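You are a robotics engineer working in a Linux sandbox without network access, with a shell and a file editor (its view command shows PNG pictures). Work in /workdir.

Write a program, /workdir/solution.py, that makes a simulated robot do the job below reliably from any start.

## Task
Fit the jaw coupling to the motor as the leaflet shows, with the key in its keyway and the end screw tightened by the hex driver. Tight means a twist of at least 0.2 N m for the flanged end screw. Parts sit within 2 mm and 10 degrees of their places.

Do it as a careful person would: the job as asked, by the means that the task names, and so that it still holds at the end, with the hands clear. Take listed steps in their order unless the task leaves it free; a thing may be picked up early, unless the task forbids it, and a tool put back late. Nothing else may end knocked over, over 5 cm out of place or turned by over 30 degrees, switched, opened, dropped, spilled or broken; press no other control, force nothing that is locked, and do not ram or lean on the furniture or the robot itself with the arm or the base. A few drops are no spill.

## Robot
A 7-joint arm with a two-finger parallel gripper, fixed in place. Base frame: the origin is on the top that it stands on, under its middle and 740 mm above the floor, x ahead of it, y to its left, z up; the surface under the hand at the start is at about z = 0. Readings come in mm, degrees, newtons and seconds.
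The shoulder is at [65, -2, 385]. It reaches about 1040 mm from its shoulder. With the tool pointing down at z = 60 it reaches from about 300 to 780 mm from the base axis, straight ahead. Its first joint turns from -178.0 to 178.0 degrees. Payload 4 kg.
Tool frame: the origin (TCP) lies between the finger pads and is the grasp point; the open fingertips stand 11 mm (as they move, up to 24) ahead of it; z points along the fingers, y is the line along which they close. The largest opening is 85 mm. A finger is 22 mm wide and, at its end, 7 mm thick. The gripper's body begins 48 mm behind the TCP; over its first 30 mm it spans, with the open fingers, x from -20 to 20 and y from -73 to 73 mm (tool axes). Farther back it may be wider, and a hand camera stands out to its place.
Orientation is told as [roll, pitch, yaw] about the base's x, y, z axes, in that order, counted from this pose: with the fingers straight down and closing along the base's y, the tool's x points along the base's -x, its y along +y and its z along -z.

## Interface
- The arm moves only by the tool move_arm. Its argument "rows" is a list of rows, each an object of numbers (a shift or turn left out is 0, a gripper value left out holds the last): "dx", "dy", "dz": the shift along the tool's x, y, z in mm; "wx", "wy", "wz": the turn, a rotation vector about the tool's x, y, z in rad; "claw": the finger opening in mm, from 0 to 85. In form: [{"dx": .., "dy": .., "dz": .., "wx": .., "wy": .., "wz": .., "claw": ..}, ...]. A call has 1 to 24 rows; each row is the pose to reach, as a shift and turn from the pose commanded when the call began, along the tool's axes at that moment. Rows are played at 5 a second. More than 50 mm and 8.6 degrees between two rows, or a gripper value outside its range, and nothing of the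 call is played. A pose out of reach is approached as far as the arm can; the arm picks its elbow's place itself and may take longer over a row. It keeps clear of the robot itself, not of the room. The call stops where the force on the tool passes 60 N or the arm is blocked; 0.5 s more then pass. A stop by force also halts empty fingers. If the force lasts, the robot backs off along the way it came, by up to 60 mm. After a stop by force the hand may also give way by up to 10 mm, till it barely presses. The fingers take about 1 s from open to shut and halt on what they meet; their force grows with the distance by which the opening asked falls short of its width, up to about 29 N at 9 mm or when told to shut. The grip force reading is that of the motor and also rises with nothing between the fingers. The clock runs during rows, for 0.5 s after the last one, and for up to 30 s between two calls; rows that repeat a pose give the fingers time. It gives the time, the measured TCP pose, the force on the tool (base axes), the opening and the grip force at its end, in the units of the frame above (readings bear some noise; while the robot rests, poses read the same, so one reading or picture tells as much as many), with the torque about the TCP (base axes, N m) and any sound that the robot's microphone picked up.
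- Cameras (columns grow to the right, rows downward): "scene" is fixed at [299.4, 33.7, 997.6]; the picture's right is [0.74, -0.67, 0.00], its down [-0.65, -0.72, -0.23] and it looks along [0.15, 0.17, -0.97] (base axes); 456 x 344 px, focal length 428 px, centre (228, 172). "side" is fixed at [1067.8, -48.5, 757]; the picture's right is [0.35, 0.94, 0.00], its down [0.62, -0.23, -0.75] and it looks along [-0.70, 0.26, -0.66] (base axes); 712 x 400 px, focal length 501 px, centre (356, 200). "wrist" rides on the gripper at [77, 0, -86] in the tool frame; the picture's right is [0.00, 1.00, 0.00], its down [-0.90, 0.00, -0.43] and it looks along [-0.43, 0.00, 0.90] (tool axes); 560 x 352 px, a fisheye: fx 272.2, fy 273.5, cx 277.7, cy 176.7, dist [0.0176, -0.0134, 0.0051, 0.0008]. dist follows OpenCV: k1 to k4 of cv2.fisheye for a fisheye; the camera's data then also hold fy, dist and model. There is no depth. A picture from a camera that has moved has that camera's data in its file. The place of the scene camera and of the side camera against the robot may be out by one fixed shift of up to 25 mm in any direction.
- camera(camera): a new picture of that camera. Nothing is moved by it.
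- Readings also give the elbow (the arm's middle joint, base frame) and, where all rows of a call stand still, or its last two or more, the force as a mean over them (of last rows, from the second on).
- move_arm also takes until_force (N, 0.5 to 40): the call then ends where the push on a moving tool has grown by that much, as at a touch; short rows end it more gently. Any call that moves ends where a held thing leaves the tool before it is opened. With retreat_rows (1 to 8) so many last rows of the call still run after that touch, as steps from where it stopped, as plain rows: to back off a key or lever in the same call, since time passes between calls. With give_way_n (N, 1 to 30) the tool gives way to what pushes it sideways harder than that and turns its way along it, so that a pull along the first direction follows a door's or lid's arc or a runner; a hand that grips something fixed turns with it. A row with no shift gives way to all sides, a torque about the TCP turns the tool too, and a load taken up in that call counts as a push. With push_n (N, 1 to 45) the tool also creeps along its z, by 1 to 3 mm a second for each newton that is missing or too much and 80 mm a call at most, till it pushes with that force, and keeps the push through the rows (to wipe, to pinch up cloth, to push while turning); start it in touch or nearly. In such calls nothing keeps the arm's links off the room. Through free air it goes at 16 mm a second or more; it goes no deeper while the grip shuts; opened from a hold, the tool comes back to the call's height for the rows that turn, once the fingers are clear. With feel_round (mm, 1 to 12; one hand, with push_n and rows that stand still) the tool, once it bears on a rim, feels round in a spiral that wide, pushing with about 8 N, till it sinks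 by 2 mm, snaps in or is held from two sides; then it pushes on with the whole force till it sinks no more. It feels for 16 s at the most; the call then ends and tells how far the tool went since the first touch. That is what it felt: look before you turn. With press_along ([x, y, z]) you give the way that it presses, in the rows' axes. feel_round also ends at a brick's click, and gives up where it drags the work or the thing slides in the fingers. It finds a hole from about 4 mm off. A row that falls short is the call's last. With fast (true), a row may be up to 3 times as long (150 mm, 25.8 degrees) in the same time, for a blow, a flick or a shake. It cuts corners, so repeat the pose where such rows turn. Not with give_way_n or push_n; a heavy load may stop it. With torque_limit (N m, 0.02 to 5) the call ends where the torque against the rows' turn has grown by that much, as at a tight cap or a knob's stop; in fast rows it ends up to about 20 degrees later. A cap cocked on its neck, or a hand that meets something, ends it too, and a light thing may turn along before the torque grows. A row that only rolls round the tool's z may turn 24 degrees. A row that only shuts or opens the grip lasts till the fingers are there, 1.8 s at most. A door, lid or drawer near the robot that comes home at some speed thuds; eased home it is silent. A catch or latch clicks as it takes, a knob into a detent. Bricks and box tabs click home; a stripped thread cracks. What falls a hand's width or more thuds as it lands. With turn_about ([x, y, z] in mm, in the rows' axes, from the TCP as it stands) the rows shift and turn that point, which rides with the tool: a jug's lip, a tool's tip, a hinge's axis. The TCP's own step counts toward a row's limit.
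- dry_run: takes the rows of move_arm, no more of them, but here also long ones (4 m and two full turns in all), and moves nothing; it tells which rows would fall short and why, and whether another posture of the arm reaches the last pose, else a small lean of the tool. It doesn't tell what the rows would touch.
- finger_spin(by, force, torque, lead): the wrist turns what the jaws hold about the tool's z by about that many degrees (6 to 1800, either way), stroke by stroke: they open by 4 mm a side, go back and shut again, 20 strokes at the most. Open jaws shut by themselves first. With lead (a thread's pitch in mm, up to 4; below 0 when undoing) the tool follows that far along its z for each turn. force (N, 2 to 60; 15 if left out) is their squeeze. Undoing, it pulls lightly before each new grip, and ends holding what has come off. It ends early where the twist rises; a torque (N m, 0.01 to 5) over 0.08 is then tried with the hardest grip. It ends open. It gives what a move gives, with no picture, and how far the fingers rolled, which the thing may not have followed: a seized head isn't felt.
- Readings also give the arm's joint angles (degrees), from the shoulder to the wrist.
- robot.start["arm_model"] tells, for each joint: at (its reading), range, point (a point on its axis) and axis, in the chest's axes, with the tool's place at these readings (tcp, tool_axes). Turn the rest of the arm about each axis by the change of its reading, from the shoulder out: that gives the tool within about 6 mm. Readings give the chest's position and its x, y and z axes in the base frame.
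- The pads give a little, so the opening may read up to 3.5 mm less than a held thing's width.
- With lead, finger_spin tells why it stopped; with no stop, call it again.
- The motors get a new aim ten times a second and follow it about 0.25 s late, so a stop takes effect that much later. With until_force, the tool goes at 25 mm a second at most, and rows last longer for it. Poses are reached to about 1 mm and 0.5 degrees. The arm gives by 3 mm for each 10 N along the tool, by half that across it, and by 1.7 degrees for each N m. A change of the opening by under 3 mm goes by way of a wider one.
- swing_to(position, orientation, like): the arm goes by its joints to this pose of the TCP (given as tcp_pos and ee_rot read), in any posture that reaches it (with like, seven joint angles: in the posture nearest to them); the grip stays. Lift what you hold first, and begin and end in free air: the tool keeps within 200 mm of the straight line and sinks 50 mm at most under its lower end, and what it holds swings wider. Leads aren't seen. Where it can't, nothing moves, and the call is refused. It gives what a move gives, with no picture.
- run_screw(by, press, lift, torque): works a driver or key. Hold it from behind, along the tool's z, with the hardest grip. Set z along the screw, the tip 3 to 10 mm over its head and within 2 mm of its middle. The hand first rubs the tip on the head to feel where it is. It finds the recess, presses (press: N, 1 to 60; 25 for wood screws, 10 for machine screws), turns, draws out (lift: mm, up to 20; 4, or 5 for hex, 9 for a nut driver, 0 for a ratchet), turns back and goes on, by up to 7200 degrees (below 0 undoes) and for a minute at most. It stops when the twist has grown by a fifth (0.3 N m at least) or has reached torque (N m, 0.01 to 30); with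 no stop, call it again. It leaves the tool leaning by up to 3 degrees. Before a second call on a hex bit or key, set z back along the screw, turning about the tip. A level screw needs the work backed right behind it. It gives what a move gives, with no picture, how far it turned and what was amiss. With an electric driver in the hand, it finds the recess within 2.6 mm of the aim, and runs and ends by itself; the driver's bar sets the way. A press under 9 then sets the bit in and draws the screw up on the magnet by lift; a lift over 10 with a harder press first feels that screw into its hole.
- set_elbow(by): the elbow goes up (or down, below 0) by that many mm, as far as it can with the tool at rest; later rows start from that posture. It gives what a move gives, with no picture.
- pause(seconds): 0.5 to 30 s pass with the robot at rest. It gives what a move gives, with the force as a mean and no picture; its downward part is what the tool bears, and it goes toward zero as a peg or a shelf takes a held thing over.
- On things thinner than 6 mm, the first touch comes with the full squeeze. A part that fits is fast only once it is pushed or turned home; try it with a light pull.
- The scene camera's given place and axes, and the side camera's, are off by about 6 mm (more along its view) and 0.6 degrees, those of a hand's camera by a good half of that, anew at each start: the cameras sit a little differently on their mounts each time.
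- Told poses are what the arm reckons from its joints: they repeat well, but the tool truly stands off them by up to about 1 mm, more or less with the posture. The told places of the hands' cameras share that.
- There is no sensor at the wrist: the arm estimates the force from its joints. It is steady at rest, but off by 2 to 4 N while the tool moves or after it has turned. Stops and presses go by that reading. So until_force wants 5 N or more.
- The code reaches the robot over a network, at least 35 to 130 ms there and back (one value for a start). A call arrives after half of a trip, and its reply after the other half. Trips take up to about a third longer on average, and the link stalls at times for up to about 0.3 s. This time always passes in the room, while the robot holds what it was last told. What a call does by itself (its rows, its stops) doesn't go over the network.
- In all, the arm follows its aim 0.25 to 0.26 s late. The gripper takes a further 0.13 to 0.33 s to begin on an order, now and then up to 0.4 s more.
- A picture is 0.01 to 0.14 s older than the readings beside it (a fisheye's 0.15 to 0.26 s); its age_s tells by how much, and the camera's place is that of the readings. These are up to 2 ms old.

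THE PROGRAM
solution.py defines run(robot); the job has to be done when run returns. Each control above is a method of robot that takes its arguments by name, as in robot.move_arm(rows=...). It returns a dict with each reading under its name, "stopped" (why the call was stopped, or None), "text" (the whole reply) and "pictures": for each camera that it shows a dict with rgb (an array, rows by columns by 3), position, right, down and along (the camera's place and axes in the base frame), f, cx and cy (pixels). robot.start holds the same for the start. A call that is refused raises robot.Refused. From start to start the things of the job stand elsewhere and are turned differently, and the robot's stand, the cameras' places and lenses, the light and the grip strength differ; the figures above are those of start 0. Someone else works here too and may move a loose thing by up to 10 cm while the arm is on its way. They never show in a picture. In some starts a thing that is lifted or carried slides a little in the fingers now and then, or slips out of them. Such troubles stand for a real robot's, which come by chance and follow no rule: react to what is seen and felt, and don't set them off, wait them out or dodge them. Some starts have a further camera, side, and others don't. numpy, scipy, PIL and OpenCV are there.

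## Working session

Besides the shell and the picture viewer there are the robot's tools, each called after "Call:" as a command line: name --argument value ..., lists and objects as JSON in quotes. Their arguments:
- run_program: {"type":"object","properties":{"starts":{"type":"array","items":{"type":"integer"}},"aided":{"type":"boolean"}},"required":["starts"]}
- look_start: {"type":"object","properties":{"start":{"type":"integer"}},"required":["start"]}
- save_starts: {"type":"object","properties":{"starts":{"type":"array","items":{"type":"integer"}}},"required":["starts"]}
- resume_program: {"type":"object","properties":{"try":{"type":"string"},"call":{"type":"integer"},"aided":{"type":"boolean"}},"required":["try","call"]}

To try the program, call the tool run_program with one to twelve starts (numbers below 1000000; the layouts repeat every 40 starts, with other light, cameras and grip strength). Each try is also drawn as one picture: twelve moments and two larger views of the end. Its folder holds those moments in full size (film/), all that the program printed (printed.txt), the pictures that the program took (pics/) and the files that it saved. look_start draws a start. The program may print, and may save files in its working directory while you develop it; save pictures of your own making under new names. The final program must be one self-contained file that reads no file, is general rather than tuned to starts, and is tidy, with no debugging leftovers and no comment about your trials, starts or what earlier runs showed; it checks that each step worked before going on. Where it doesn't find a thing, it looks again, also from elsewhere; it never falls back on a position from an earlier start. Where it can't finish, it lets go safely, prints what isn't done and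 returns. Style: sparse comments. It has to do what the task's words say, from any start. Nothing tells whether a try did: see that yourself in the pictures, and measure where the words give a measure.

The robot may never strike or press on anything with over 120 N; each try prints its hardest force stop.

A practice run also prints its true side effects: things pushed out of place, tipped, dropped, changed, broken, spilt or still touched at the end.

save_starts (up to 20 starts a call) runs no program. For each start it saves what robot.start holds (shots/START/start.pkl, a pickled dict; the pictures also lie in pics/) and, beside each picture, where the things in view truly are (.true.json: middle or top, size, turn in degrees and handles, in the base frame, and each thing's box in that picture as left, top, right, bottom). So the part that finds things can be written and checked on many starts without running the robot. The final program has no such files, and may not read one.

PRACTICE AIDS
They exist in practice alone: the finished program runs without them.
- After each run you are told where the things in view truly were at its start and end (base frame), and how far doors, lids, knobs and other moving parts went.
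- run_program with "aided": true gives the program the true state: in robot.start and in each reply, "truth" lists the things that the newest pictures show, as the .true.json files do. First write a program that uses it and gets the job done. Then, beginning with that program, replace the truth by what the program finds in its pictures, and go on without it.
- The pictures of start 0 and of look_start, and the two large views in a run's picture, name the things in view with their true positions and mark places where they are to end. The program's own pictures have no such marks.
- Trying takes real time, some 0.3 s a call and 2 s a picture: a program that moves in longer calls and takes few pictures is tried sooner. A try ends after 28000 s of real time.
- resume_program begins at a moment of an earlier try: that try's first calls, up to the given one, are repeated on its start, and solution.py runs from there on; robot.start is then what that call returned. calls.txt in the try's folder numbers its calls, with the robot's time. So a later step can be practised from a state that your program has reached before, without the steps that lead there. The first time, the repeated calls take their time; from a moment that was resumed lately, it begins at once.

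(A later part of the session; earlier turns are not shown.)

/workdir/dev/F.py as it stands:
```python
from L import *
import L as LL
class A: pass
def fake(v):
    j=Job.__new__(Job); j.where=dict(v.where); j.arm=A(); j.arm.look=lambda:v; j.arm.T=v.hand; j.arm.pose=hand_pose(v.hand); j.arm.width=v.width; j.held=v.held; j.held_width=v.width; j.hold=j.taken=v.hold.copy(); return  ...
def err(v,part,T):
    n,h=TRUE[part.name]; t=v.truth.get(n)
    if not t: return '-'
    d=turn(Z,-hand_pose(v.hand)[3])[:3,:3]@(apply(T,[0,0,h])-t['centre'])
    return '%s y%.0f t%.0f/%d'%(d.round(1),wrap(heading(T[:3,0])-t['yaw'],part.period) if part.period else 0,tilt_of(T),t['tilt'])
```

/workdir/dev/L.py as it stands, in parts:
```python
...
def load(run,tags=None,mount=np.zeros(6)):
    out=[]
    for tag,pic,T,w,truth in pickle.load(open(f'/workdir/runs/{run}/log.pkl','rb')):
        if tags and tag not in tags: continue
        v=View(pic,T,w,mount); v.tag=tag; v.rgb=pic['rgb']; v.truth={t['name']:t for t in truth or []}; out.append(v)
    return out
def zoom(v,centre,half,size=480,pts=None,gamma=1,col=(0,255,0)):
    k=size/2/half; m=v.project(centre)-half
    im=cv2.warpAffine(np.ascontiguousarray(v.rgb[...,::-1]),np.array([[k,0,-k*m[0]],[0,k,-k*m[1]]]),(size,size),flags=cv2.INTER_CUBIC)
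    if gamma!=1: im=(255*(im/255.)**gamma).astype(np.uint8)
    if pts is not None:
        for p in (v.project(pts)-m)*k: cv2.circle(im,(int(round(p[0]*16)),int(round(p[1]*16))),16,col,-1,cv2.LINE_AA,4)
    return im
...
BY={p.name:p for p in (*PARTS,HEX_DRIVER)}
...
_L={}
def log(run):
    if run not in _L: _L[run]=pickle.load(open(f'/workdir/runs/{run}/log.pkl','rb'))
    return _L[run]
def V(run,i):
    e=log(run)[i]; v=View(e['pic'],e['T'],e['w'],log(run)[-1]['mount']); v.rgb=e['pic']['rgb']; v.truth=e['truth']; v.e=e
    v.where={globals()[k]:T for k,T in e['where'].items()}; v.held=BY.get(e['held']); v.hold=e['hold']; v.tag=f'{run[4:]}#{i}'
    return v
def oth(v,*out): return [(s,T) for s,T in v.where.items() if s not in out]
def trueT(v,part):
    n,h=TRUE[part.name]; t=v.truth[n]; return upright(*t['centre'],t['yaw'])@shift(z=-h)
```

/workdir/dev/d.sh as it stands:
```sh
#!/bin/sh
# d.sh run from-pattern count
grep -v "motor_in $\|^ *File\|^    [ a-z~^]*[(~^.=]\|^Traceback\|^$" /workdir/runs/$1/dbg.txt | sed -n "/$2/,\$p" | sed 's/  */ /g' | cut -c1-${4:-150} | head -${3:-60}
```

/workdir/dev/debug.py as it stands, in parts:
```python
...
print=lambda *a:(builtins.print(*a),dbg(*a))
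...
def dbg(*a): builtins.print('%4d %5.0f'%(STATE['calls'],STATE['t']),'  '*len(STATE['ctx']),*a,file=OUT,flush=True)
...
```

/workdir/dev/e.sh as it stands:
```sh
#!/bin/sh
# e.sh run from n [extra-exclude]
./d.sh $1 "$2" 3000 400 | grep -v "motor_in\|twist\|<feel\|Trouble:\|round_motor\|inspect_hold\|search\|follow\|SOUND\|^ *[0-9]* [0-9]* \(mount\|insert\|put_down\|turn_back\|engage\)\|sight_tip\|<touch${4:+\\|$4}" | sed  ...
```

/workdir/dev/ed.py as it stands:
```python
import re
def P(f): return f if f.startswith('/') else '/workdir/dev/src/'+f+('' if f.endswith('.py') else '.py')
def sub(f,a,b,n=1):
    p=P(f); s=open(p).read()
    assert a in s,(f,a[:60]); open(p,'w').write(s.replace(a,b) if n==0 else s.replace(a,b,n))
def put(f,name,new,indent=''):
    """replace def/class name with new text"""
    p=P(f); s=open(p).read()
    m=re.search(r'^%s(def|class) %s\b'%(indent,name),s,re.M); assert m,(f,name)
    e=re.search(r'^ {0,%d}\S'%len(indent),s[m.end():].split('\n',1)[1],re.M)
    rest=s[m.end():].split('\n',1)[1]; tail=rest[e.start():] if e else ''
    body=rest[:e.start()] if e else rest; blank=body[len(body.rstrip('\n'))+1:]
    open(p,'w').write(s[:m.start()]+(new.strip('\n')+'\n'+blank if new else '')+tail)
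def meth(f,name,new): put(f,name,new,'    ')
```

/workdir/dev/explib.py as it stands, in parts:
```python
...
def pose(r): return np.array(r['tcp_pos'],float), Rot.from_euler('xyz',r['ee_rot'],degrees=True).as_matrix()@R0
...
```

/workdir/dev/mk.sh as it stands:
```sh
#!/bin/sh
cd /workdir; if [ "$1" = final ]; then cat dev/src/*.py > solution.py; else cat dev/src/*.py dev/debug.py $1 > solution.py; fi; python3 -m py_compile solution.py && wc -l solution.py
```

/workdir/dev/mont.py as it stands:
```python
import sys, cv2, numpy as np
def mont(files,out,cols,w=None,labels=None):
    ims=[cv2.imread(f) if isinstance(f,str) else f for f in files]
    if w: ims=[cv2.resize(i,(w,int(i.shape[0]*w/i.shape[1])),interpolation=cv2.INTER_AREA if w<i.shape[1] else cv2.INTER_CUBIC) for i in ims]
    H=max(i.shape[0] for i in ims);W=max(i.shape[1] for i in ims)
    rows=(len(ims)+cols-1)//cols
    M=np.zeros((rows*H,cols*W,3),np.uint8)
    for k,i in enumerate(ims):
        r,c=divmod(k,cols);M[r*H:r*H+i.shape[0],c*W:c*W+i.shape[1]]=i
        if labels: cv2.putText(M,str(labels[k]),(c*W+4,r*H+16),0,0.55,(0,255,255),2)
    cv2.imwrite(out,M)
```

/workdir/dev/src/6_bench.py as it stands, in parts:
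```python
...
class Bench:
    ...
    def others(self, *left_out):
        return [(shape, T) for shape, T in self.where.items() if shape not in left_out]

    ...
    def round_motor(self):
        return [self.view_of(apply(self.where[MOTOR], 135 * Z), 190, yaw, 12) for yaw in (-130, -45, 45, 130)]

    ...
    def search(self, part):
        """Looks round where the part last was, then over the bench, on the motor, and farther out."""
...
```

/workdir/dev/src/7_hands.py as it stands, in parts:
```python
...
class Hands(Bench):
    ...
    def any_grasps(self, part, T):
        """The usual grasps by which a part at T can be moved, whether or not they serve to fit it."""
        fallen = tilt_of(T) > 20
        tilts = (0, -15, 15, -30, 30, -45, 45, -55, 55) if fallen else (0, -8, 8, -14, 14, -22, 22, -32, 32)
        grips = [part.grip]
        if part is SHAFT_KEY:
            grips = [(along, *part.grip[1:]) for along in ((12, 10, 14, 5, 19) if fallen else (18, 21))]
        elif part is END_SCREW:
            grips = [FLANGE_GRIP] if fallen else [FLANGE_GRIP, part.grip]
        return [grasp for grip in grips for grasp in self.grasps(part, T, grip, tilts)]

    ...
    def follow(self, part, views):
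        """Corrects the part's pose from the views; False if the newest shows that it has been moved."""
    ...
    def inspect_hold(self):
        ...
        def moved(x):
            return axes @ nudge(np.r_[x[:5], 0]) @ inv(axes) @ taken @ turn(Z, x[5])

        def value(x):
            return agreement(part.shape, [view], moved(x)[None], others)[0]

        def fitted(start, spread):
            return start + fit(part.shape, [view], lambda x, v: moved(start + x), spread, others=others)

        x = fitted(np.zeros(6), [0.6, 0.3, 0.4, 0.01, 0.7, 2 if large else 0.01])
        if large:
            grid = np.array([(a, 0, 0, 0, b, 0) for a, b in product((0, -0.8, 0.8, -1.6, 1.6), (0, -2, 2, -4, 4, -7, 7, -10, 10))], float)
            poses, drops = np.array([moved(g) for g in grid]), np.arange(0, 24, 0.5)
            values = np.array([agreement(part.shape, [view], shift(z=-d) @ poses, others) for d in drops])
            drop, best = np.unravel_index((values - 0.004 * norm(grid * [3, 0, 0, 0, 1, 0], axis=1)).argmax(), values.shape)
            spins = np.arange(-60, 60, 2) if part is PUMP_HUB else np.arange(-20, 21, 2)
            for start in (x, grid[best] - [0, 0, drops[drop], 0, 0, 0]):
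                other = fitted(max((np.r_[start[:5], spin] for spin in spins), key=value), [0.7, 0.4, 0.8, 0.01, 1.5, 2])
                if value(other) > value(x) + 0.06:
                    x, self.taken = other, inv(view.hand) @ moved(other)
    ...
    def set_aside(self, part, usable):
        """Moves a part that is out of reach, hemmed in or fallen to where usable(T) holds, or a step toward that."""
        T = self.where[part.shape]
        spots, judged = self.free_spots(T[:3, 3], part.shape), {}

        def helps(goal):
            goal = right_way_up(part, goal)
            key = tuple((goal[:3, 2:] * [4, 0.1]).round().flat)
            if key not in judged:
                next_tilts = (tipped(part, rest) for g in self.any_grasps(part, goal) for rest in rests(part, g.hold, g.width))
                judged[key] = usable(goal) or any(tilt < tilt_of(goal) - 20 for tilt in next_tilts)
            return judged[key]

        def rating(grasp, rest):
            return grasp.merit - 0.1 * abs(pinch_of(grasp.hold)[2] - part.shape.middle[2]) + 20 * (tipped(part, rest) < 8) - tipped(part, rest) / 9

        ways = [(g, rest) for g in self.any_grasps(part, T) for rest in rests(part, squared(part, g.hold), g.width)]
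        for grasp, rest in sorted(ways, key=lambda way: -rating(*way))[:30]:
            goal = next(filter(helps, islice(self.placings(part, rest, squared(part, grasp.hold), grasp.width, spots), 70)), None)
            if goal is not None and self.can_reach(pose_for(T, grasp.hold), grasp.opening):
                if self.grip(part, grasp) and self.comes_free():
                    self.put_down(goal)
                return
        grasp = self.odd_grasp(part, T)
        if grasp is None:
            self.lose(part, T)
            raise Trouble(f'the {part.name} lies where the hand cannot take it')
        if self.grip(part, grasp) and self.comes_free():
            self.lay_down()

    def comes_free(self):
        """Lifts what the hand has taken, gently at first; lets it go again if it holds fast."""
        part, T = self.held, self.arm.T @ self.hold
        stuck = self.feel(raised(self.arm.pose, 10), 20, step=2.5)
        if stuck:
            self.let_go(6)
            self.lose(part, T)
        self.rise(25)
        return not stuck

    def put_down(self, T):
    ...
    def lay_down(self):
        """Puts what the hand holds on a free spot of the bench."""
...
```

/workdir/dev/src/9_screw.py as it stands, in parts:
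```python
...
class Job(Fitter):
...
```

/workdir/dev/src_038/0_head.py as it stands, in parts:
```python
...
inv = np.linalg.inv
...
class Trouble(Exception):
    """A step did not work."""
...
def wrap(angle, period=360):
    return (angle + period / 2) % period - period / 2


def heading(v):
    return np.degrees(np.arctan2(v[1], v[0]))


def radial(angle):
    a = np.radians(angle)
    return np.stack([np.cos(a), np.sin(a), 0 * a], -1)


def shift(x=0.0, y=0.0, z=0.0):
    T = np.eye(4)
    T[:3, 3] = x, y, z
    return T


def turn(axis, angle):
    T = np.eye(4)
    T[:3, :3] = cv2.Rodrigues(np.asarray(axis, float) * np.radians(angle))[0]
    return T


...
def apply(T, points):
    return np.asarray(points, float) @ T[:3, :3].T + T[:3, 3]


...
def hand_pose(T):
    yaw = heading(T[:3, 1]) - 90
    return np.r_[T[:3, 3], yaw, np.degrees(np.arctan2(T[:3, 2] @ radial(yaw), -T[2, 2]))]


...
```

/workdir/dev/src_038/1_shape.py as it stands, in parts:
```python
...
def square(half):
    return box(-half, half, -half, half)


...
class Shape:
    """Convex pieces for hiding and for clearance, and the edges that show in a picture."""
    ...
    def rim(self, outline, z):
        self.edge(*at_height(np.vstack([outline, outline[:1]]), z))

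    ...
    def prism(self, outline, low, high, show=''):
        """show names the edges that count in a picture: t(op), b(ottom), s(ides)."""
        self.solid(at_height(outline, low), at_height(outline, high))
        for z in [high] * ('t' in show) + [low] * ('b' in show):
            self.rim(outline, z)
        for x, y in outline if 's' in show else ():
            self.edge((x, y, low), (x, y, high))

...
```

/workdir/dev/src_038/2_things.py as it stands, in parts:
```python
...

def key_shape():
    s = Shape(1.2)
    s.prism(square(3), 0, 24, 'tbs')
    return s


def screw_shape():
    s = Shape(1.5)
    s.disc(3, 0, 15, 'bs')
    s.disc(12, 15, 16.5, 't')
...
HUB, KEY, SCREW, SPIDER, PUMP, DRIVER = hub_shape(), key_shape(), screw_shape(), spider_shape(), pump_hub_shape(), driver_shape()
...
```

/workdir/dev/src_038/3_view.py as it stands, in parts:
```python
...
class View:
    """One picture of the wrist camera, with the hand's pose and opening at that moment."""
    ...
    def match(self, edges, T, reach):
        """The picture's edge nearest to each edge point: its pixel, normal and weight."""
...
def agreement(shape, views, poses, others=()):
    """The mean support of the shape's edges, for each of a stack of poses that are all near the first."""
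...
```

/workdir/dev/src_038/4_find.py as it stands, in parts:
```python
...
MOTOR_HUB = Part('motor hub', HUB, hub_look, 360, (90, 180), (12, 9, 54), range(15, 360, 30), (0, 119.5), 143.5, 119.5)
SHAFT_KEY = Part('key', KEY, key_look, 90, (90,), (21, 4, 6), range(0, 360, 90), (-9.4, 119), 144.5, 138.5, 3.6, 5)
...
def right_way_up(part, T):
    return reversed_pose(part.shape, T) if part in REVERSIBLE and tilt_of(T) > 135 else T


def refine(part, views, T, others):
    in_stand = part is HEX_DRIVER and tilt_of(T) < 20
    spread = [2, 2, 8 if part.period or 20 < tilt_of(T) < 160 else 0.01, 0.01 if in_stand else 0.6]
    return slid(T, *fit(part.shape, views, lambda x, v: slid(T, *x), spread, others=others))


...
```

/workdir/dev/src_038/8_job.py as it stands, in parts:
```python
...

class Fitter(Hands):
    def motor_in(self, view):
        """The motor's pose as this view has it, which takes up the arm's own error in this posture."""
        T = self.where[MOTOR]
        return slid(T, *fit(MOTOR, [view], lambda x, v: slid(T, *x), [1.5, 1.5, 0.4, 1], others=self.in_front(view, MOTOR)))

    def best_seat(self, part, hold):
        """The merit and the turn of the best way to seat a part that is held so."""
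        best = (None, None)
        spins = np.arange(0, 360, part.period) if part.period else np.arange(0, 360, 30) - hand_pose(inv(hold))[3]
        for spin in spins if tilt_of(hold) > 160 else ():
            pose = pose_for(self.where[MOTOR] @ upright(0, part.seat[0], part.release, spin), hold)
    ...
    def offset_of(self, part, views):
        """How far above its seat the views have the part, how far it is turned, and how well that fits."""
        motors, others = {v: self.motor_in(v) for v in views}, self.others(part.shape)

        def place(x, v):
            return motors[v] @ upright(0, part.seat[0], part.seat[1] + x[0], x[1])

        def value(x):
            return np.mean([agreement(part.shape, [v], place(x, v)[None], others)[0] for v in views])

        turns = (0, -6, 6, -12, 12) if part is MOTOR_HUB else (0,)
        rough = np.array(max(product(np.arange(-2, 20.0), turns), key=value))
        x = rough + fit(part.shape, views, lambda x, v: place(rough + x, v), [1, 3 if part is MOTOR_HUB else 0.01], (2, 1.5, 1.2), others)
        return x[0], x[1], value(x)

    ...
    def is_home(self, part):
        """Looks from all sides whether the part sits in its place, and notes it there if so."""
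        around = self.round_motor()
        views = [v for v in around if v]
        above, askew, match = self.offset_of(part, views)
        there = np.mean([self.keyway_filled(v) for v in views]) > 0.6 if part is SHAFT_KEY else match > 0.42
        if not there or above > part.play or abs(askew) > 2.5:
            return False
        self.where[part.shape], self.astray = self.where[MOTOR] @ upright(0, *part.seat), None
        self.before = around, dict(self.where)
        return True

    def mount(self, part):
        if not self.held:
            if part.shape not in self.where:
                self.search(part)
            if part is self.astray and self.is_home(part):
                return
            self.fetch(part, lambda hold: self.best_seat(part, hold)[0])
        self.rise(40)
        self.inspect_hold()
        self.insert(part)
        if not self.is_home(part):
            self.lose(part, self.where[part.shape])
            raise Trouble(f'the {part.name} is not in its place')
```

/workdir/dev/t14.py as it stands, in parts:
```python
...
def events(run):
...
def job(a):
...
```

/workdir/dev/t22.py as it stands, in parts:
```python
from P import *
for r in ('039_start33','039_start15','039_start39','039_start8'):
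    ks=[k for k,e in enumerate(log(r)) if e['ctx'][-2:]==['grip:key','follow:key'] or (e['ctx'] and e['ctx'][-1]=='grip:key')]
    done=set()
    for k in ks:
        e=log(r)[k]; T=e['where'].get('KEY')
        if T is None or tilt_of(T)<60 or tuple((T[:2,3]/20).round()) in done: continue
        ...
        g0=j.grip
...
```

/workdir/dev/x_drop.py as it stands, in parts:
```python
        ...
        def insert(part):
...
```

```bash
cd /workdir/dev; sed -i 's/((12, 10, 14, 5, 19) if fallen/((12, 10, 14, 8, 16, 5, 19) if fallen/' src/7_hands.py; timeout 500 python3 -u t22.py | grep -B1 -A2 "key frame" | paste - - - - - | grep -- "-45\.\|  0\.\]" | cut -c1-200 | sed 's/  */ /g'
```

```text
039_start33 35 [545. 34. 3.] 90.0	 corner in key frame [2.1 0. 3.1]	 grasp [480. 4. 26. 1. -45.] 6 22 8.0	 put [451. -1. 31. 1. 45.] [487.5 -10.28 24. ] 180.0	--
039_start33 41 [ 580. -104. 3.] 90.0	 corner in key frame [ 2.1 0. 20.9]	 grasp [523. -8. 26. -79. -45.] 6 22 16.0	 put [474. -10. 31. 40. 45.] [507.5 -90.28 0. ] 0.0	--
039_start33 48 [469. -12. 3.] 90.0	 corner in key frame [ 2.1 0. 23. ]	 grasp [421. -2. 26. 3. 0.] 6 22 12.0	 put [450. -6. 26. 36. 0.] [497.11 -56.28 3. ] 90.0	--
039_start33 86 [534. -91. 3.] 90.0	 corner in key frame [2.1 0. 3.1]	 grasp [476. -11. 26. 11. -45.] 6 22 8.0	 put [504. -9. 31. 39. 45.] [537.5 -90.28 24. ] 180.0	--
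039_start15 54 [464. 203. 3.] 90.0	 corner in key frame [ 2.1 0. 23. ]	 grasp [464. 27. 26. 5. 0.] 6 22 12.0	 put [509. 28. 26. 2. 0.] [498.93 233.35 3. ] 90.0	--
039_start15 335 [515. 119. 3.] 90.0	 corner in key frame [ 2.1 0. 20.9]	 grasp [468. 18. 26. -88. -45.] 6 22 16.0	 put [439. 30. 31. -0. 45.] [419.32 209.35 0. ] 0.0	--
039_start15 341 [478. 180. 3.] 90.0	 corner in key frame [ 2.1 0. 23. ]	 grasp [452. 25. 26. 105. 0.] 6 22 12.0	 put [523. 28. 26. 2. 0.] [508.93 243.35 3. ] 90.0	--
039_start39 28 [508. 62. 3.] 90.0	 corner in key frame [ 2.1 0. 27. ]	 grasp [465. 9. 26. 38. 0.] 6 22 16.0	 put [378. 18. 26. 42. 0.] [412. 100.07 3. ] 90.0	--
039_start8 28 [ 578. -184. 3.] 90.0	 corner in key frame [ 2.9 -14.1 6.4]	 grasp [561. -19. 25. -81. 0.] 24.523248455950892 31.523248455950892 10.5	 put [604. -27. 25. -3. 0.] [ 590.86 -
```

```bash
cd /workdir/dev; ./e.sh 039_start33 "mount key" 70 "offset_of\|is_home" 135
```

```text
146 <grip True polar[463. -3. 42. -19. -0.]w 6.1/22
150 STOP move_arm stopped in row 14: the held thing left the tool;[533.6, 166.9, 221.8][1.7, 0.6, 0.5]0.0
151 TROUBLE in insert the key slipped out of the fingers
164 <examine #34 True -
164 set_aside key 
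183 <grip True polar[475. 4. 26. 3. -45.]w 5.8/22
186 STOP move_arm stopped in row 4: the held thing left the tool;[533.5, 30.7, 109.4][0.3, -1.4, 0.2]0.0
187 TROUBLE in put_down the key slipped out of the fingers
200 <examine #40 True err[1.6 0.3 0.1]yaw-11 tilt 90/90
200 set_aside key 
217 <grip True polar[521. -8. 27. -78. -45.]w 6.1/22
224 STOP move_arm stopped in row 9: the held thing left the tool;[520.0, -11.2, 34.9][0.8, -0.2, -0.1]0.0
224 TROUBLE in feel the key slipped out of the fingers
237 <examine #47 True err[0.3 0.2 0.2]yaw-1 tilt 90/90
237 set_aside key 
253 <grip True polar[420. -2. 26. 4. 0.]w 6.1/22
263 set_aside key 
280 <grip False polar[432. -8. 86. 39. -45.]w 22.1/22
292 <examine #57 True err[-0.3 -0.6 0.1]yaw-0 tilt 90/90
292 set_aside key 
313 <grip False polar[434. -8. 87. 39. -45.]w 22.1/22
325 <examine #63 True err[0.1 0.3 0.1]yaw-0 tilt 90/90
325 set_aside key 
346 <grip False polar[437. -8. 87. 38. -45.]w 22.1/22
358 <examine #69 True err[0.1 0. 0.2]yaw0 tilt 90/90
358 set_aside key 
376 <grip False polar[440. -8. 87. 40. -45.]w 22.1/22
388 <examine #75 True err[0.2 -0.5 0.2]yaw-0 tilt 90/90
388 set_aside key 
402 <grip False polar[440. -7. 86. 38. -45.]w 22.1/22
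414 <examine #81 True err[0.6 -0.2 0.4]yaw-0 tilt 90/90
414 set_aside key 
430 <grip True polar[461. -6. 26. 37. -0.]w 6.1/22
441 set_aside key 
457 <grip False polar[472. -11. 87. 12. -45.]w 22.1/22
469 <examine #91 True err[0.2 -0.1 0.2]yaw-0 tilt 90/90
469 set_aside key 
487 <grip False polar[473. -11. 86. 13. -45.]w 22.1/22
487 TROUBLE in mount the key could not be picked up
500 <examine #97 True err[-0.1 0.3 0.1]yaw-1 tilt 90/90
500 set_aside key 
517 <grip False polar[474. -11. 87. 12. -45.]w 22.1/22
529 <examine #103 True err[0. 0.1 0.1]yaw-1 tilt 90/90
529 set_aside key 
547 <grip False polar[473. -11. 87. 11. -45.]w 22.1/22
559 <examine #109 True err[-0.5 -0.4 -0.1]yaw-1 tilt 90/90
559 set_aside key 
577 <grip False polar[474. -11. 86. 12. -45.]w 22.1/22
589 <examine #115 True err[0.5 -0.2 -0.1]yaw-1 tilt 90/90
589 set_aside key 
606 <grip True polar[499. -11. 26. 10. -0.]w 6.1/22
616 set_aside key 
635 <grip False polar[497. -6. 85. 7. -45.]w 22.1/22
647 <examine #125 True err[-0.4 0.2 0.1]yaw-1 tilt 90/90
647 set_aside key 
665 <grip False polar[498. -6. 86. 6. -45.]w 22.1/22
677 <examine #131 True err[0.1 0.6 0.2]yaw0 tilt 90/90
677 set_aside key 
698 <grip False polar[500. -6. 86. 7. -45.]w 22.1/22
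710 <examine #137 True err[-0.4 -0.5 0.2]yaw-0 tilt 90/90
710 set_aside key 
729 <grip False polar[502. -6. 87. 5. -45.]w 22.1/22
741 <examine #143 True err[-0.1 -0.2 0.1]yaw1 tilt 90/90
741 set_aside key 
759 <grip False polar[502. -6. 86. 4. -45.]w 22.1/22
759 TROUBLE in mount the key could not be picked up
772 <examine #149 True err[-0.7 0.2 0.2]yaw-0 tilt 90/90
772 set_aside key 
788 <grip True polar[526. -6. 26. 5. 0.]w 6.1/22
791 STOP move_arm stopped in row 3: the held thing left the tool;[580.9, -51.1, 60.9][-0.8, 0.2, 0.3]0.0
```

```bash
cd /workdir/dev; cat > t23.py <<'EOF'
import re,glob,numpy as np
rows=[]
for f in sorted(glob.glob('/workdir/runs/03[689]_*/dbg.txt')):
    cur=None
    for l in open(f):
        m=re.match(r'\s*\d+\s+\d+\s+mount (.*)',l)
        if m: cur=m.group(1).strip()
        if 'tighten' in l: cur='driver'
        m=re.search(r'<(follow|inspect_hold) #(\d+).*err\[([^\]]*)\].*tilt (\d+)/(\d+)(?: a(\S+))?',l)
        if m and cur in('key','end screw'):
            e=np.array(m.group(3).split(),float); rows.append((f.split('/')[3],cur,m.group(1),int(m.group(2)),e,int(m.group(5)),m.group(6)))
for part in ('key','end screw'):
  for kind in ('follow','inspect_hold'):
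    r=[x for x in rows if x[1]==part and x[2]==kind and x[5]<20]
    E=np.array([x[4] for x in r]); print(part,kind,len(r),'med',np.median(E,0),'p90',np.percentile(abs(E),90,0).round(1))
    print([(x[0][1:3]+x[0][9:],x[3],x[4].tolist(),x[6]) for x in r if np.abs(x[4][:2]).max()>2.6][:22])
EOF
python3 t23.py
```

```text
key follow 74 med [ 0.1  -0.35  0.  ] p90 [1.2 1.3 0. ]
[('3827', 29, [4.8, -0.8, -0.0], None), ('3915', 33, [-4.6, 1.0, -0.0], None)]
key inspect_hold 110 med [ 0.3 -0.1  0.1] p90 [4.2 0.8 0.9]
[('3827', 31, [6.1, -0.1, -0.2], '0.52'), ('3915', 35, [-3.8, 0.6, -0.1], '0.31'), ('3915', 36, [-4.3, 0.6, 0.4], '0.70'), ('3915', 37, [-4.6, -0.0, -0.5], '0.30'), ('3915', 38, [-3.6, 0.3, -0.3], '0.29'), ('3915', 39, [-4.2, 0.1, -0.7], '0.32'), ('3915', 40, [-4.7, -0.1, -0.1], '0.47'), ('3915', 41, [-5.0, 0.2, -0.0], '0.30'), ('3915', 42, [-5.4, 0.4, 0.2], '0.28'), ('3915', 43, [-4.8, 0.6, 0.2], '0.29'), ('3915', 44, [-6.1, 0.5, -0.0], '0.29'), ('3915', 45, [-6.3, 0.5, -0.8], '0.24'), ('3915', 46, [-6.3, -0.5, -1.5], '0.48'), ('3915', 47, [-7.0, 0.0, 0.6], '0.25')]
end screw follow 92 med [-0.1  -0.15  0.3 ] p90 [1.3 1.1 0.4]
[]
end screw inspect_hold 110 med [ 0.2  -0.25  0.3 ] p90 [1.2 0.9 1. ]
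[]
```

```bash
cd /workdir/dev; cat > t24.py <<'EOF'
from L import *
ims=[]
for r,k in (('038_start27',28),('038_start27',29),('038_start27',30),('038_start27',31),('039_start15',32),('039_start15',33),('039_start15',34),('039_start15',36)):
    v=V(r,k); T=trueT(v,SHAFT_KEY)
    est=v.hand@v.hold if v.held else v.where[KEY]
    im=zoom(v,apply(T,[0,0,12]),32,300)
    ims.append(im); print(r,k,v.e['ctx'][-1],(est[:3,3]-T[:3,3]).round(1))
cv2.imwrite('/tmp/a.png',np.vstack([np.hstack(ims[:4]),np.hstack(ims[4:])]))
EOF
python3 t24.py
```

```text
038_start27 28 grip:key [ 0.8 -0.6  0.1]
038_start27 29 grip:key [ 1.1  0.6 -0.1]
038_start27 30 grip:key [-2.2  4.4 -0. ]
038_start27 31 inspect_hold: [-6.   0.2 -0.3]
039_start15 32 grip:key [-1.4 -1.  -0. ]
039_start15 33 grip:key [-1.  -0.9  0. ]
039_start15 34 grip:key [ 4.7 -0.5 -0. ]
039_start15 36 inspect_hold: [ 4.2 -0.7  0.4]
```

View /tmp/a.png

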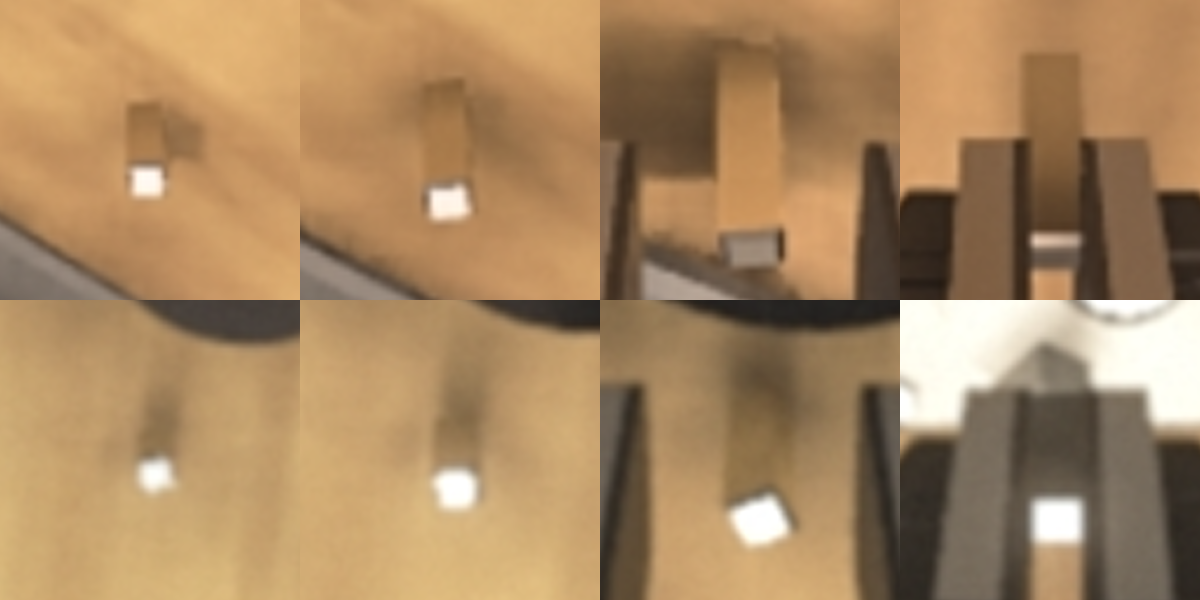

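```bash
cd /workdir/dev; cat > t25.py <<'EOF'
from F import *
import F,os,sys
runs=[d.split('/')[3] for d in sorted(glob.glob('/workdir/runs/03[689]_*/log.pkl'))]
cases=[]
for r in runs:
    try: Lg=log(r)
    except Exception: continue
    k=0
    while k<len(Lg)-2:
        if all(Lg[k+i]['ctx'][-1:]==['grip:key'] for i in range(3)) and 'shaft key' in Lg[k+2]['truth'] and Lg[k+2]['truth']['shaft key']['tilt']<10 and 'KEY' in Lg[k]['where']:
            ins=[]
            m=k+3
            while m<len(Lg) and Lg[m]['held']=='key' and len(ins)<3: ins.append(m); m+=1
            cases.append((r,[dict(Lg[i]) for i in [k,k+1,k+2]+ins],Lg[-1]['mount'],k)); k+=3
        else: k+=1
    LL._L.clear()
pickle.dump(cases,open('/tmp/keycases.pkl','wb')); print(len(cases))
EOF
timeout 550 python3 t25.py
cat > t26.py <<'EOF'
from F import *
cases=pickle.load(open('/tmp/keycases.pkl','rb'))
def mk(e,mount):
    v=View(e['pic'],e['T'],e['w'],mount); v.truth=e['truth']; v.where={globals()[k]:T for k,T in e['where'].items()}; v.held=BY.get(e['held']); v.hold=e['hold']; return v
W=int(sys.argv[1])
for _ in range(W-1): KEY.rim(square(3),24)
E=[]
for r,es,mount,k in cases:
    vs=[mk(e,mount) for e in es[:3]]
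    j=Job.__new__(Job); j.where=dict(vs[0].where); j.astray=None
    ok=j.follow(SHAFT_KEY,vs[:1]) and j.follow(SHAFT_KEY,vs[:2])
    if not ok: print(r,k,'lost'); continue
    T=refine(SHAFT_KEY,vs,j.where[KEY],j.others(KEY)); t=trueT(vs[2],SHAFT_KEY)
    d=turn(Z,-hand_pose(vs[2].hand)[3])[:3,:3]@(apply(T,[0,0,12])-apply(t,[0,0,12])); y=wrap(heading(T[:3,0])-heading(t[:3,0]),90)
    E.append(np.r_[d,y])
    if abs(d[:2]).max()>2 or abs(y)>15: print(r,k,d.round(1),round(y))
E=np.array(E); print(W,len(E),'med',np.median(E,0),'p90',np.percentile(abs(E),90,0))
EOF
(timeout 500 python3 -u t26.py 1 > /tmp/w1.txt &) ; timeout 500 python3 -u t26.py 3; sleep 5; cat /tmp/w1.txt
```

```text
37
3 37 med [ 0.15 -0.26 -0.01 -1.61] p90 [1.21 1.21 0.17 5.99]
039_start15 32 [-4.1  0.3 -0.1] -27
1 37 med [ 0.38 -0.17  0.01 -1.04] p90 [1.14 1.13 0.14 9.36]
```

```bash
cd /workdir/dev; cat > t25.py <<'EOF'
from F import *
runs=[d.split('/')[3] for d in sorted(glob.glob('/workdir/runs/03[1-9]_*/log.pkl'))]
cases=[]
for r in runs:
    try: Lg=log(r)
    except Exception: continue
    n=0
    for k,e in enumerate(Lg):
        if e['held']=='key' and 'shaft key' in e['truth'] and e['truth']['shaft key']['tilt']<15 and e['ctx'][-1].startswith('inspect') and n<9:
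            cases.append((r,k,e,Lg[-1]['mount'])); n+=1
    LL._L.clear()
pickle.dump(cases,open('/tmp/keyhold.pkl','wb')); print(len(cases))
EOF
timeout 550 python3 t25.py
cat > t27.py <<'EOF'
from F import *
cases=pickle.load(open('/tmp/keyhold.pkl','rb'))
def mk(e,mount):
    v=View(e['pic'],e['T'],e['w'],mount); v.truth=e['truth']; v.where={globals()[k]:T for k,T in e['where'].items()}; v.held=BY.get(e['held']); v.hold=e['hold']; return v
for _ in range(2): KEY.rim(square(3),24)
out=[]
for r,k,e,mount in cases:
    v=mk(e,mount); T=v.hand@v.hold; T=right_way_up(SHAFT_KEY,T); yaw=hand_pose(v.hand)[3]; t=trueT(v,SHAFT_KEY); others=oth(v,KEY)
    def er(T): return turn(Z,-yaw)[:3,:3]@(apply(T,[0,0,12])-apply(t,[0,0,12]))
    xs=np.arange(-8,8.1,0.5); P_=np.array([shift(*x*radial(yaw))@T for x in np.r_[0,xs]]); a=agreement(KEY,[v],P_,others)
    near=a[1:][abs(xs)<=1].max(); b=a[1:].argmax()
    out.append((r,k,er(T)[0],er(T)[2],xs[b],near,a[1:].max()))
for o in out:
    if abs(o[2])>2 or abs(o[4])>1.5: print(o[0],o[1],'err %.1f z %.1f best %.1f -> %.1f near %.2f best %.2f'%(o[2],o[3],o[4],o[2]+o[4],o[5],o[6]))
print(len(out))
EOF
timeout 500 python3 -u t27.py
```

```text
131
032_start20 53 err 2.8 z 0.8 best -1.5 -> 1.3 near 0.81 best 0.92
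032_start21 79 err -0.6 z 0.2 best 3.0 -> 2.4 near 0.81 best 0.87
032_start22 53 err 0.5 z -0.2 best 2.0 -> 2.5 near 0.79 best 0.86
036_start17 30 err -0.9 z -0.4 best 2.0 -> 1.1 near 0.92 best 0.96
038_start27 31 err 5.9 z -0.3 best -3.5 -> 2.4 near 0.51 best 0.81
038_start29 35 err -0.8 z 0.3 best 2.5 -> 1.7 near 0.76 best 0.89
038_start30 38 err 1.2 z 0.1 best -2.0 -> -0.8 near 0.90 best 0.98
038_start36 38 err -1.0 z 0.3 best -2.0 -> -3.0 near 0.92 best 0.97
039_start15 35 err -3.6 z -0.1 best 5.5 -> 1.9 near 0.44 best 0.97
039_start15 36 err -4.2 z 0.4 best 6.0 -> 1.8 near 0.70 best 0.95
039_start15 37 err -4.6 z -0.4 best 5.0 -> 0.4 near 0.52 best 0.63
039_start15 38 err -3.7 z -0.4 best 4.5 -> 0.8 near 0.52 best 0.69
039_start15 39 err -4.3 z -0.7 best 4.5 -> 0.2 near 0.50 best 0.61
039_start15 40 err -4.8 z -0.1 best -2.0 -> -6.8 near 0.69 best 0.81
039_start15 41 err -5.0 z -0.0 best 4.5 -> -0.5 near 0.52 best 0.67
039_start15 42 err -5.4 z 0.2 best 4.5 -> -0.9 near 0.54 best 0.83
039_start15 43 err -4.7 z 0.2 best 4.5 -> -0.2 near 0.43 best 0.78
039_start33 44 err -0.0 z -0.9 best 7.5 -> 7.5 near 0.41 best 0.82
039_start38 37 err -0.6 z -0.2 best 2.0 -> 1.4 near 0.79 best 0.88
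131
```

```bash
cd /workdir/dev; cat > /tmp/e2.py <<'EOF'
import sys; sys.path.insert(0,'/workdir/dev')
from ed import *
put('2_things','key_shape','''
def key_shape():
    """The sides mirror the bench, so the top counts threefold."""
    s = Shape(1.2)
    s.prism(square(3), 0, 24, 'tbs')
    for _ in range(2):
        s.rim(square(3), 24)
    return s
''')
sub('7_hands','''        x = fitted(np.zeros(6), [0.6, 0.3, 0.4, 0.01, 0.7, 2 if large else 0.01])
        if large:
''','''        spread = [0.6, 0.3, 0.4, 0.01, 0.7, 2 if large else 0.01]
        x = fitted(np.zeros(6), spread)
        if part is SHAFT_KEY and abs(self.arm.pose[4]) < 20:
            start = max((np.r_[off, np.zeros(5)] for off in np.arange(-7, 7.1, 0.5)), key=value)
            if value(start) > value(x) + 0.25:
                x = fitted(start, spread)
                self.taken = inv(view.hand) @ moved(x)
        elif large:
''')
sub('8_job','''class Fitter(Hands):
''','''class Fitter(Hands):
    fitted = frozenset()

''')
sub('8_job','''        self.lay_down()
        raise Trouble(f'the {part.name} does not go into its place')
''','''        self.lay_down()
        if part is SHAFT_KEY:
            self.check_hub()
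        raise Trouble(f'the {part.name} does not go into its place')

    def check_hub(self):
        """A key that misses its keyway may turn the hub, which then has to be fitted anew."""
        askew = self.offset_of(MOTOR_HUB, [v for v in self.round_motor() if v])[1]
        if abs(askew) > 2.5:
            self.where[HUB], self.astray = self.where[HUB] @ turn(Z, askew), MOTOR_HUB
            self.fitted -= {MOTOR_HUB}
''')
sub('8_job',"turns = (0, -6, 6, -12, 12) if","turns = (0, -6, 6, -12, 12, -18, 18, -24, 24) if")
sub('8_job','''        self.before = around, dict(self.where)
        return True
''','''        self.before = around, dict(self.where)
        self.fitted |= {part}
        return True
''')
sub('8_job','''    def mount(self, part):
''','''    def mount(self, part):
        if part is SHAFT_KEY and MOTOR_HUB not in self.fitted:
            self.mount(MOTOR_HUB)
''')
EOF
python3 /tmp/e2.py; grep -n "len(part.shape.edges)\|len(edges)" src/*.py; cat t14.py | head -30; cat x_drop.py | head -40
```

```text
src/3_view.py:173:        if len(edges):
src/3_view.py:174:            total, count = total + v.support(edges, poses).sum(1), count + len(edges)
src/4_find.py:262:        some = edges[::len(edges) // 70 + 1]
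src/4_find.py:268:            found.append(((total.max() / len(some) - 0.25) * len(edges), shift(*spot + offset) @ T))
src/4_find.py:300:    return right_way_up(part, T) if worth(T) > 0.04 * len(part.shape.edges) else None
from P import *
import sys
def events(run):
    L_=log(run); out=[]; i=0
    while i<len(L_):
        c=[x for x in L_[i]['ctx'] if x.startswith('examine_motor')]
        if c:
            k=i
            while k<len(L_) and c[0] in L_[k]['ctx']: k+=1
            out.append((BY[c[0].split(':')[1]],list(range(i,k)))); i=k
        else: i+=1
    return out
def setup(run,part,idx):
    L_=log(run); ref=[k for k,e in enumerate(L_[:idx[0]]) if e['ctx'][-1:]==['round_motor:'] and e['ctx'][0]!='mount:'+part.name and not any('examine_motor' in c for c in e['ctx'])]
    if any(e['ctx']==['mount:'+part.name,'round_motor:'] for e in L_): ref=[k for k,e in enumerate(L_) if e['ctx']==['mount:'+part.name,'round_motor:']]
    vs=[V(run,k) for k in idx]; old=[V(run,k) for k in ref[-4:][::-1]]
    old=[min(old,key=lambda o:norm(o.eye-v.eye)//8) for v in vs]
    return vs,old,vs[0].where[MOTOR],apply(old[0].where.get(part.shape,np.eye(4)),part.shape.middle),oth(vs[0],part.shape)
def job(a):
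    run,part,idx=a; part=BY[part]; vs,old,M,former,others=setup(run,part,idx)
    T=rummage(part,vs,old,M,former,others)
    news=[v.novelty(o,apply(M,MOTOR.edges[:,:3])) for v,o in zip(vs,old)]
    tr=[t for v in vs for n,t in v.truth.items() if n==TRUE[part.name][0]]; tr=tr[0] if tr else None
    s='%s #%d %s n%d d%.1f true %s nov %s '%(run[4:],idx[-1],part.name,len(vs),max(norm(v.eye-o.eye) for v,o in zip(vs,old)),tr and (apply(inv(M),tr['centre']).round(),tr['tilt']),np.array([n.mean() for n in news]).round(2))
    if T is None: return s+'None'
    seen=[(v,new,e) for v,new in zip(vs,news) if len(e:=v.edges_of(part.shape,T,others))]
    sup=np.concatenate([v.support(e,T)*View.sample(new,v.trace(e,T)[0]) for v,new,e in seen])
    return s+'err %.0f mean %.2f vis %.2f'%(norm(apply(T,part.shape.middle)-tr['centre']) if tr else -1,sup.mean(),len(sup)/len(vs)/len(part.shape.edges))
if __name__=='__main__':
    from multiprocessing import Pool

def _run(robot):
    import zlib
    job=Job(robot); rng=np.random.default_rng(zlib.crc32(np.asarray(robot.start['pictures']['wrist']['rgb']).tobytes()))
    job.insist(job.survey)
    for part in (MOTOR_HUB,SHAFT_KEY,END_SCREW,COUPLING_SPIDER,PUMP_HUB):
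        left=[DROPS.get(part.name,0)]
        def insert(part):
            if left[0]<=0: return Job.insert(job,part)
            left[0]-=1; spin=job.best_seat(part,job.hold)[1]
            h=rng.choice([4,30,30,45]); off=rng.normal(size=2)*{4:0.7,30:rng.choice([1.5,8]),45:14}[h]
            job.travel(pose_for(job.where[MOTOR]@upright(off[0],off[1]+part.seat[0],part.entry+h,spin),job.hold))
            dbg('DROP',part.name,h,off); job.arm.claw(min(job.arm.width+14,85)); job.arm.rest(); job.held=None; job.lose(part,job.arm.T@job.hold)
            raise Trouble('dropped')
        job.insert=insert
        if job.insist(partial(job.mount,part)): dbg('GAVE UP',part.name); return

DROPS={'motor hub':1,'key':1,'end screw':1,'spider':1,'pump hub':1}
```

```bash
cd /workdir/dev; cat > t28.py <<'EOF'
from t14 import *
jobs=[]
for r in [d.split('/')[3] for d in sorted(glob.glob('/workdir/runs/03[0-9]_*/log.pkl'))]:
    try: ev=events(r)
    except Exception: continue
    jobs+=[(r,p.name,idx) for p,idx in ev if p is SHAFT_KEY and len(idx)>=3][:2]
    LL._L.clear()
print(len(jobs))
for j in jobs[:16]:
    try: print(job(j)[:60],'...',job(j)[-32:] if 0 else '',end='') if 0 else print(job(j))
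    except Exception as e: print(j[:2],repr(e))
    LL._L.clear()
EOF
timeout 570 python3 -u t28.py | sed 's/array//g; s/  */ /g; s/nov \[[^]]*\]//' | cut -c1-130
```

```text
14
start15 #219 key n4 d1.4 true (([-16., -1., 156.]), 0)  err 1 mean 0.68 vis 0.75
start15 #227 key n4 d1.9 true (([-16., -1., 156.]), 0)  err 1 mean 0.66 vis 0.75
start17 #63 key n4 d1.3 true (([ -0., -11., 152.]), 10)  err 1 mean 0.70 vis 0.72
start17 #70 key n4 d1.3 true (([ -0., -11., 152.]), 10)  err 1 mean 0.68 vis 0.72
start18 #57 key n4 d1.5 true (([ -1., 6., 150.]), 48)  err 1 mean 0.54 vis 0.65
start18 #64 key n4 d1.9 true (([ -1., 6., 150.]), 48)  err 1 mean 0.51 vis 0.72
start20 #60 key n4 d1.3 true (([-47., -52., 11.]), 90)  None
start20 #81 key n4 d1.4 true (([-47., -52., 11.]), 90)  None
start21 #64 key n4 d0.9 true (([-230., 190., 3.]), 90)  None
start22 #45 key n4 d1.5 true (([ 12., 0., 156.]), 0)  err 1 mean 0.79 vis 0.74
start24 #108 key n4 d1.9 true (([ 5., -1., 147.]), 87)  err 1 mean 0.63 vis 0.72
start24 #119 key n4 d0.8 true (([ 5., -1., 147.]), 87)  err 1 mean 0.62 vis 0.71
start25 #43 key n4 d1.8 true (([ 4., -3., 155.]), 0)  err 2 mean 0.72 vis 0.74
start26 #50 key n3 d1.4 true (([ -0., -16., 147.]), 90)  err 1 mean 0.64 vis 0.75
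```

```bash
cd /workdir/dev; ./mk.sh; rm -rf src_040; cp -r src src_040
```

```text
2004 solution.py
```

Call:
run_program --starts '[8,15,33,39,30,27]' --aided true

```text
start 8: the program ran to its end; ended at 260 s after 451 calls; force stops 0; side effects: wc key is still touched; picture: runs/040_start8/film.png
truly, at the start (base frame, mm): motor hub middle [338.0, 281.0, 20.0], turned 106.0 degrees; shaft key middle [590.0, -182.0, 3.0], turned 12.0 degrees; coupling spider middle [378.0, 54.0, 8.0], turned 167.0 degrees; pump hub middle [547.0, 28.0, 20.0], turned 0.0 degrees; flanged end screw middle [513.0, -275.0, 11.0], turned 167.0 degrees; hex driver middle [696.0, -173.0, 71.0], turned -15.0 degrees; parts block middle [643.0, -158.0, 17.0], turned -15.0 degrees
truly, at the end (base frame, mm): motor hub middle [467.0, -99.0, 139.0], turned -45.0 degrees; shaft key middle [589.0, -182.0, 307.0], turned 85.0 degrees; coupling spider middle [378.0, 54.0, 8.0], turned 167.0 degrees; pump hub middle [547.0, 28.0, 20.0], turned 0.0 degrees; flanged end screw middle [513.0, -275.0, 11.0], turned 167.0 degrees; hex driver middle [696.0, -173.0, 71.0], turned -15.0 degrees; parts block middle [643.0, -158.0, 17.0], turned -15.0 degrees; leaflet middle [628.0, 181.0, 133.0], turned -45.0 degrees
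Trouble: there is no place to put the key down.
Trouble: there is no place to put the key down.
Trouble: there is no place to put the key down.
Trouble: there is no place to put the key down.
Trouble: there is no place to put the key down.
Trouble: there is no place to put the key down.
Trouble: there is no place to put the key down.
Trouble: there is no place to put the key down.
Trouble: there is no place to put the key down.
Trouble: there is no place to put the key down.
Trouble: there is no place to put the key down.
Trouble: there is no place to put the key down.
Not done: put the key in its keyway; put in the end screw; tighten the end screw; put the driver back in its stand; fit the spider; fit the pump hub.

start 15: the program ran to its end; ended at 1233 s after 940 calls; force stops 0; side effects: none; picture: runs/040_start15/film.png
truly, at the start (base frame, mm): motor hub middle [824.0, 3.0, 20.0], turned 73.0 degrees; shaft key middle [526.0, 169.0, 12.0], turned 20.0 degrees; coupling spider middle [585.0, -114.0, 8.0], turned -158.0 degrees; pump hub middle [582.0, 158.0, 20.0], turned -177.0 degrees; flanged end screw middle [330.0, 151.0, 11.0], turned -149.0 degrees
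truly, at the end (base frame, mm): motor hub middle [500.0, 40.0, 139.0], turned -180.0 degrees; shaft key middle [500.0, 49.0, 131.0], turned -3.0 degrees; coupling spider middle [500.0, 40.0, 152.0], turned -60.0 degrees; pump hub middle [501.0, 40.0, 165.0], turned -180.0 degrees; flanged end screw middle [500.0, 40.0, 141.0], turned 169.0 degrees; hex driver middle [232.0, -42.0, 71.0], turned -107.0 degrees; parts block middle [282.0, -63.0, 17.0], turned 157.0 degrees; leaflet middle [585.0, -294.0, 133.0], turned -174.0 degrees
Trouble: the spider slipped out of the fingers.
The coupling is fitted and the end screw is tight.

start 33: the program ran to its end; ended at 1057 s after 791 calls; force stops 0; side effects: none; picture: runs/040_start33/film.png
truly, at the start (base frame, mm): motor hub middle [655.0, 373.0, 20.0], turned 103.0 degrees; coupling spider middle [641.0, 69.0, 8.0], turned 173.0 degrees; pump hub middle [687.0, 288.0, 20.0], turned -135.0 degrees; flanged end screw middle [476.0, 86.0, 11.0], turned 7.0 degrees; hex driver middle [292.0, 2.0, 71.0], turned -131.0 degrees
truly, at the end (base frame, mm): motor hub middle [538.0, 169.0, 139.0], turned -134.0 degrees; coupling spider middle [537.0, 170.0, 152.0], turned -135.0 degrees; pump hub middle [537.0, 170.0, 165.0], turned -135.0 degrees; flanged end screw middle [537.0, 170.0, 141.0], turned 126.0 degrees; hex driver middle [295.0, 3.0, 71.0], turned -14.0 degrees; leaflet middle [796.0, -60.0, 133.0], turned -124.0 degrees; parts block middle [329.0, 45.0, 17.0], turned -130.0 degrees
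Trouble: the key slipped out of the fingers.
Trouble: the end screw stops short of its seat.
The coupling is fitted and the end screw is tight.

start 39: the program ran to its end; ended at 1738 s after 1358 calls; force stops 0; side effects: none; picture: runs/040_start39/film.png
truly, at the start (base frame, mm): motor hub middle [493.0, 372.0, 20.0], turned 147.0 degrees; shaft key middle [516.0, 71.0, 3.0], turned -44.0 degrees; coupling spider middle [757.0, 363.0, 8.0], turned 171.0 degrees; pump hub middle [727.0, 234.0, 20.0], turned -76.0 degrees; flanged end screw middle [411.0, 195.0, 11.0], turned -159.0 degrees; hex driver middle [417.0, -51.0, 71.0], turned -126.0 degrees
truly, at the end (base frame, mm): motor hub middle [537.0, 240.0, 139.0], turned -135.0 degrees; shaft key middle [531.0, 247.0, 131.0], turned -45.0 degrees; coupling spider middle [538.0, 240.0, 152.0], turned 45.0 degrees; pump hub middle [539.0, 240.0, 165.0], turned -135.0 degrees; flanged end screw middle [537.0, 240.0, 141.0], turned 141.0 degrees; leaflet middle [689.0, -35.0, 133.0], turned -138.0 degrees; hex driver middle [417.0, -52.0, 71.0], turned -71.0 degrees; parts block middle [450.0, -6.0, 17.0], turned -126.0 degrees
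Trouble: the motor hub slipped out of the fingers.
Trouble: the end screw stops short of its seat.
Trouble: the end screw stops short of its seat.
Trouble: the end screw stops short of its seat.
Trouble: the hex driver slipped out of the fingers.
Trouble: the spider slipped out of the fingers.
Trouble: the spider slipped out of the fingers.
Trouble: the spider slipped out of the fingers.
The coupling is fitted and the end screw is tight.

start 30: the program ran to its end; ended at 1217 s after 914 calls; force stops 0; side effects: none; picture: runs/040_start30/film.png
truly, at the start (base frame, mm): motor hub middle [390.0, -10.0, 20.0], turned -73.0 degrees; shaft key middle [698.0, -137.0, 12.0], turned -36.0 degrees; coupling spider middle [474.0, -190.0, 8.0], turned 21.0 degrees; pump hub middle [380.0, 123.0, 20.0], turned 77.0 degrees; flanged end screw middle [712.0, -26.0, 11.0], turned -173.0 degrees; leaflet middle [609.0, 355.0, 133.0], turned -13.0 degrees
truly, at the end (base frame, mm): motor hub middle [550.0, 9.0, 139.0], turned 0.0 degrees; shaft key middle [550.0, 1.0, 131.0], turned 90.0 degrees; coupling spider middle [550.0, 10.0, 152.0], turned 60.0 degrees; pump hub middle [551.0, 10.0, 165.0], turned 0.0 degrees; flanged end screw middle [550.0, 10.0, 141.0], turned -115.0 degrees; hex driver middle [802.0, 110.0, 71.0], turned -130.0 degrees; parts block middle [750.0, 127.0, 17.0], turned -18.0 degrees; leaflet middle [609.0, 355.0, 133.0], turned -13.0 degrees
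Trouble: the key slipped out of the fingers.
The coupling is fitted and the end screw is tight.

start 27: the program ran to its end; ended at 943 s after 686 calls; force stops 0; side effects: none; picture: runs/040_start27/film.png
truly, at the start (base frame, mm): motor hub middle [507.0, 26.0, 20.0], turned 172.0 degrees; shaft key middle [561.0, 113.0, 12.0], turned 46.0 degrees; coupling spider middle [377.0, 127.0, 8.0], turned -84.0 degrees; pump hub middle [415.0, 342.0, 20.0], turned -104.0 degrees; flanged end screw middle [810.0, 167.0, 11.0], turned -144.0 degrees
truly, at the end (base frame, mm): motor hub middle [984.0, -104.0, 28.0], turned 2.0 degrees; shaft key middle [561.0, 113.0, 12.0], turned 46.0 degrees; coupling spider middle [377.0, 127.0, 8.0], turned -84.0 degrees; pump hub middle [415.0, 342.0, 20.0], turned -104.0 degrees; flanged end screw middle [810.0, 167.0, 11.0], turned -144.0 degrees
Trouble: the motor hub slipped out of the fingers.
Trouble: the motor hub is not to be seen.
Trouble: the motor hub is not to be seen.
Trouble: the motor hub is not to be seen.
Trouble: the motor hub is not to be seen.
Trouble: the motor hub is not to be seen.
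Trouble: the motor hub is not to be seen.
Not done: fit the motor hub; put the key in its keyway; put in the end screw; tighten the end screw; put the driver back in its stand; fit the spider; fit the pump hub.
```

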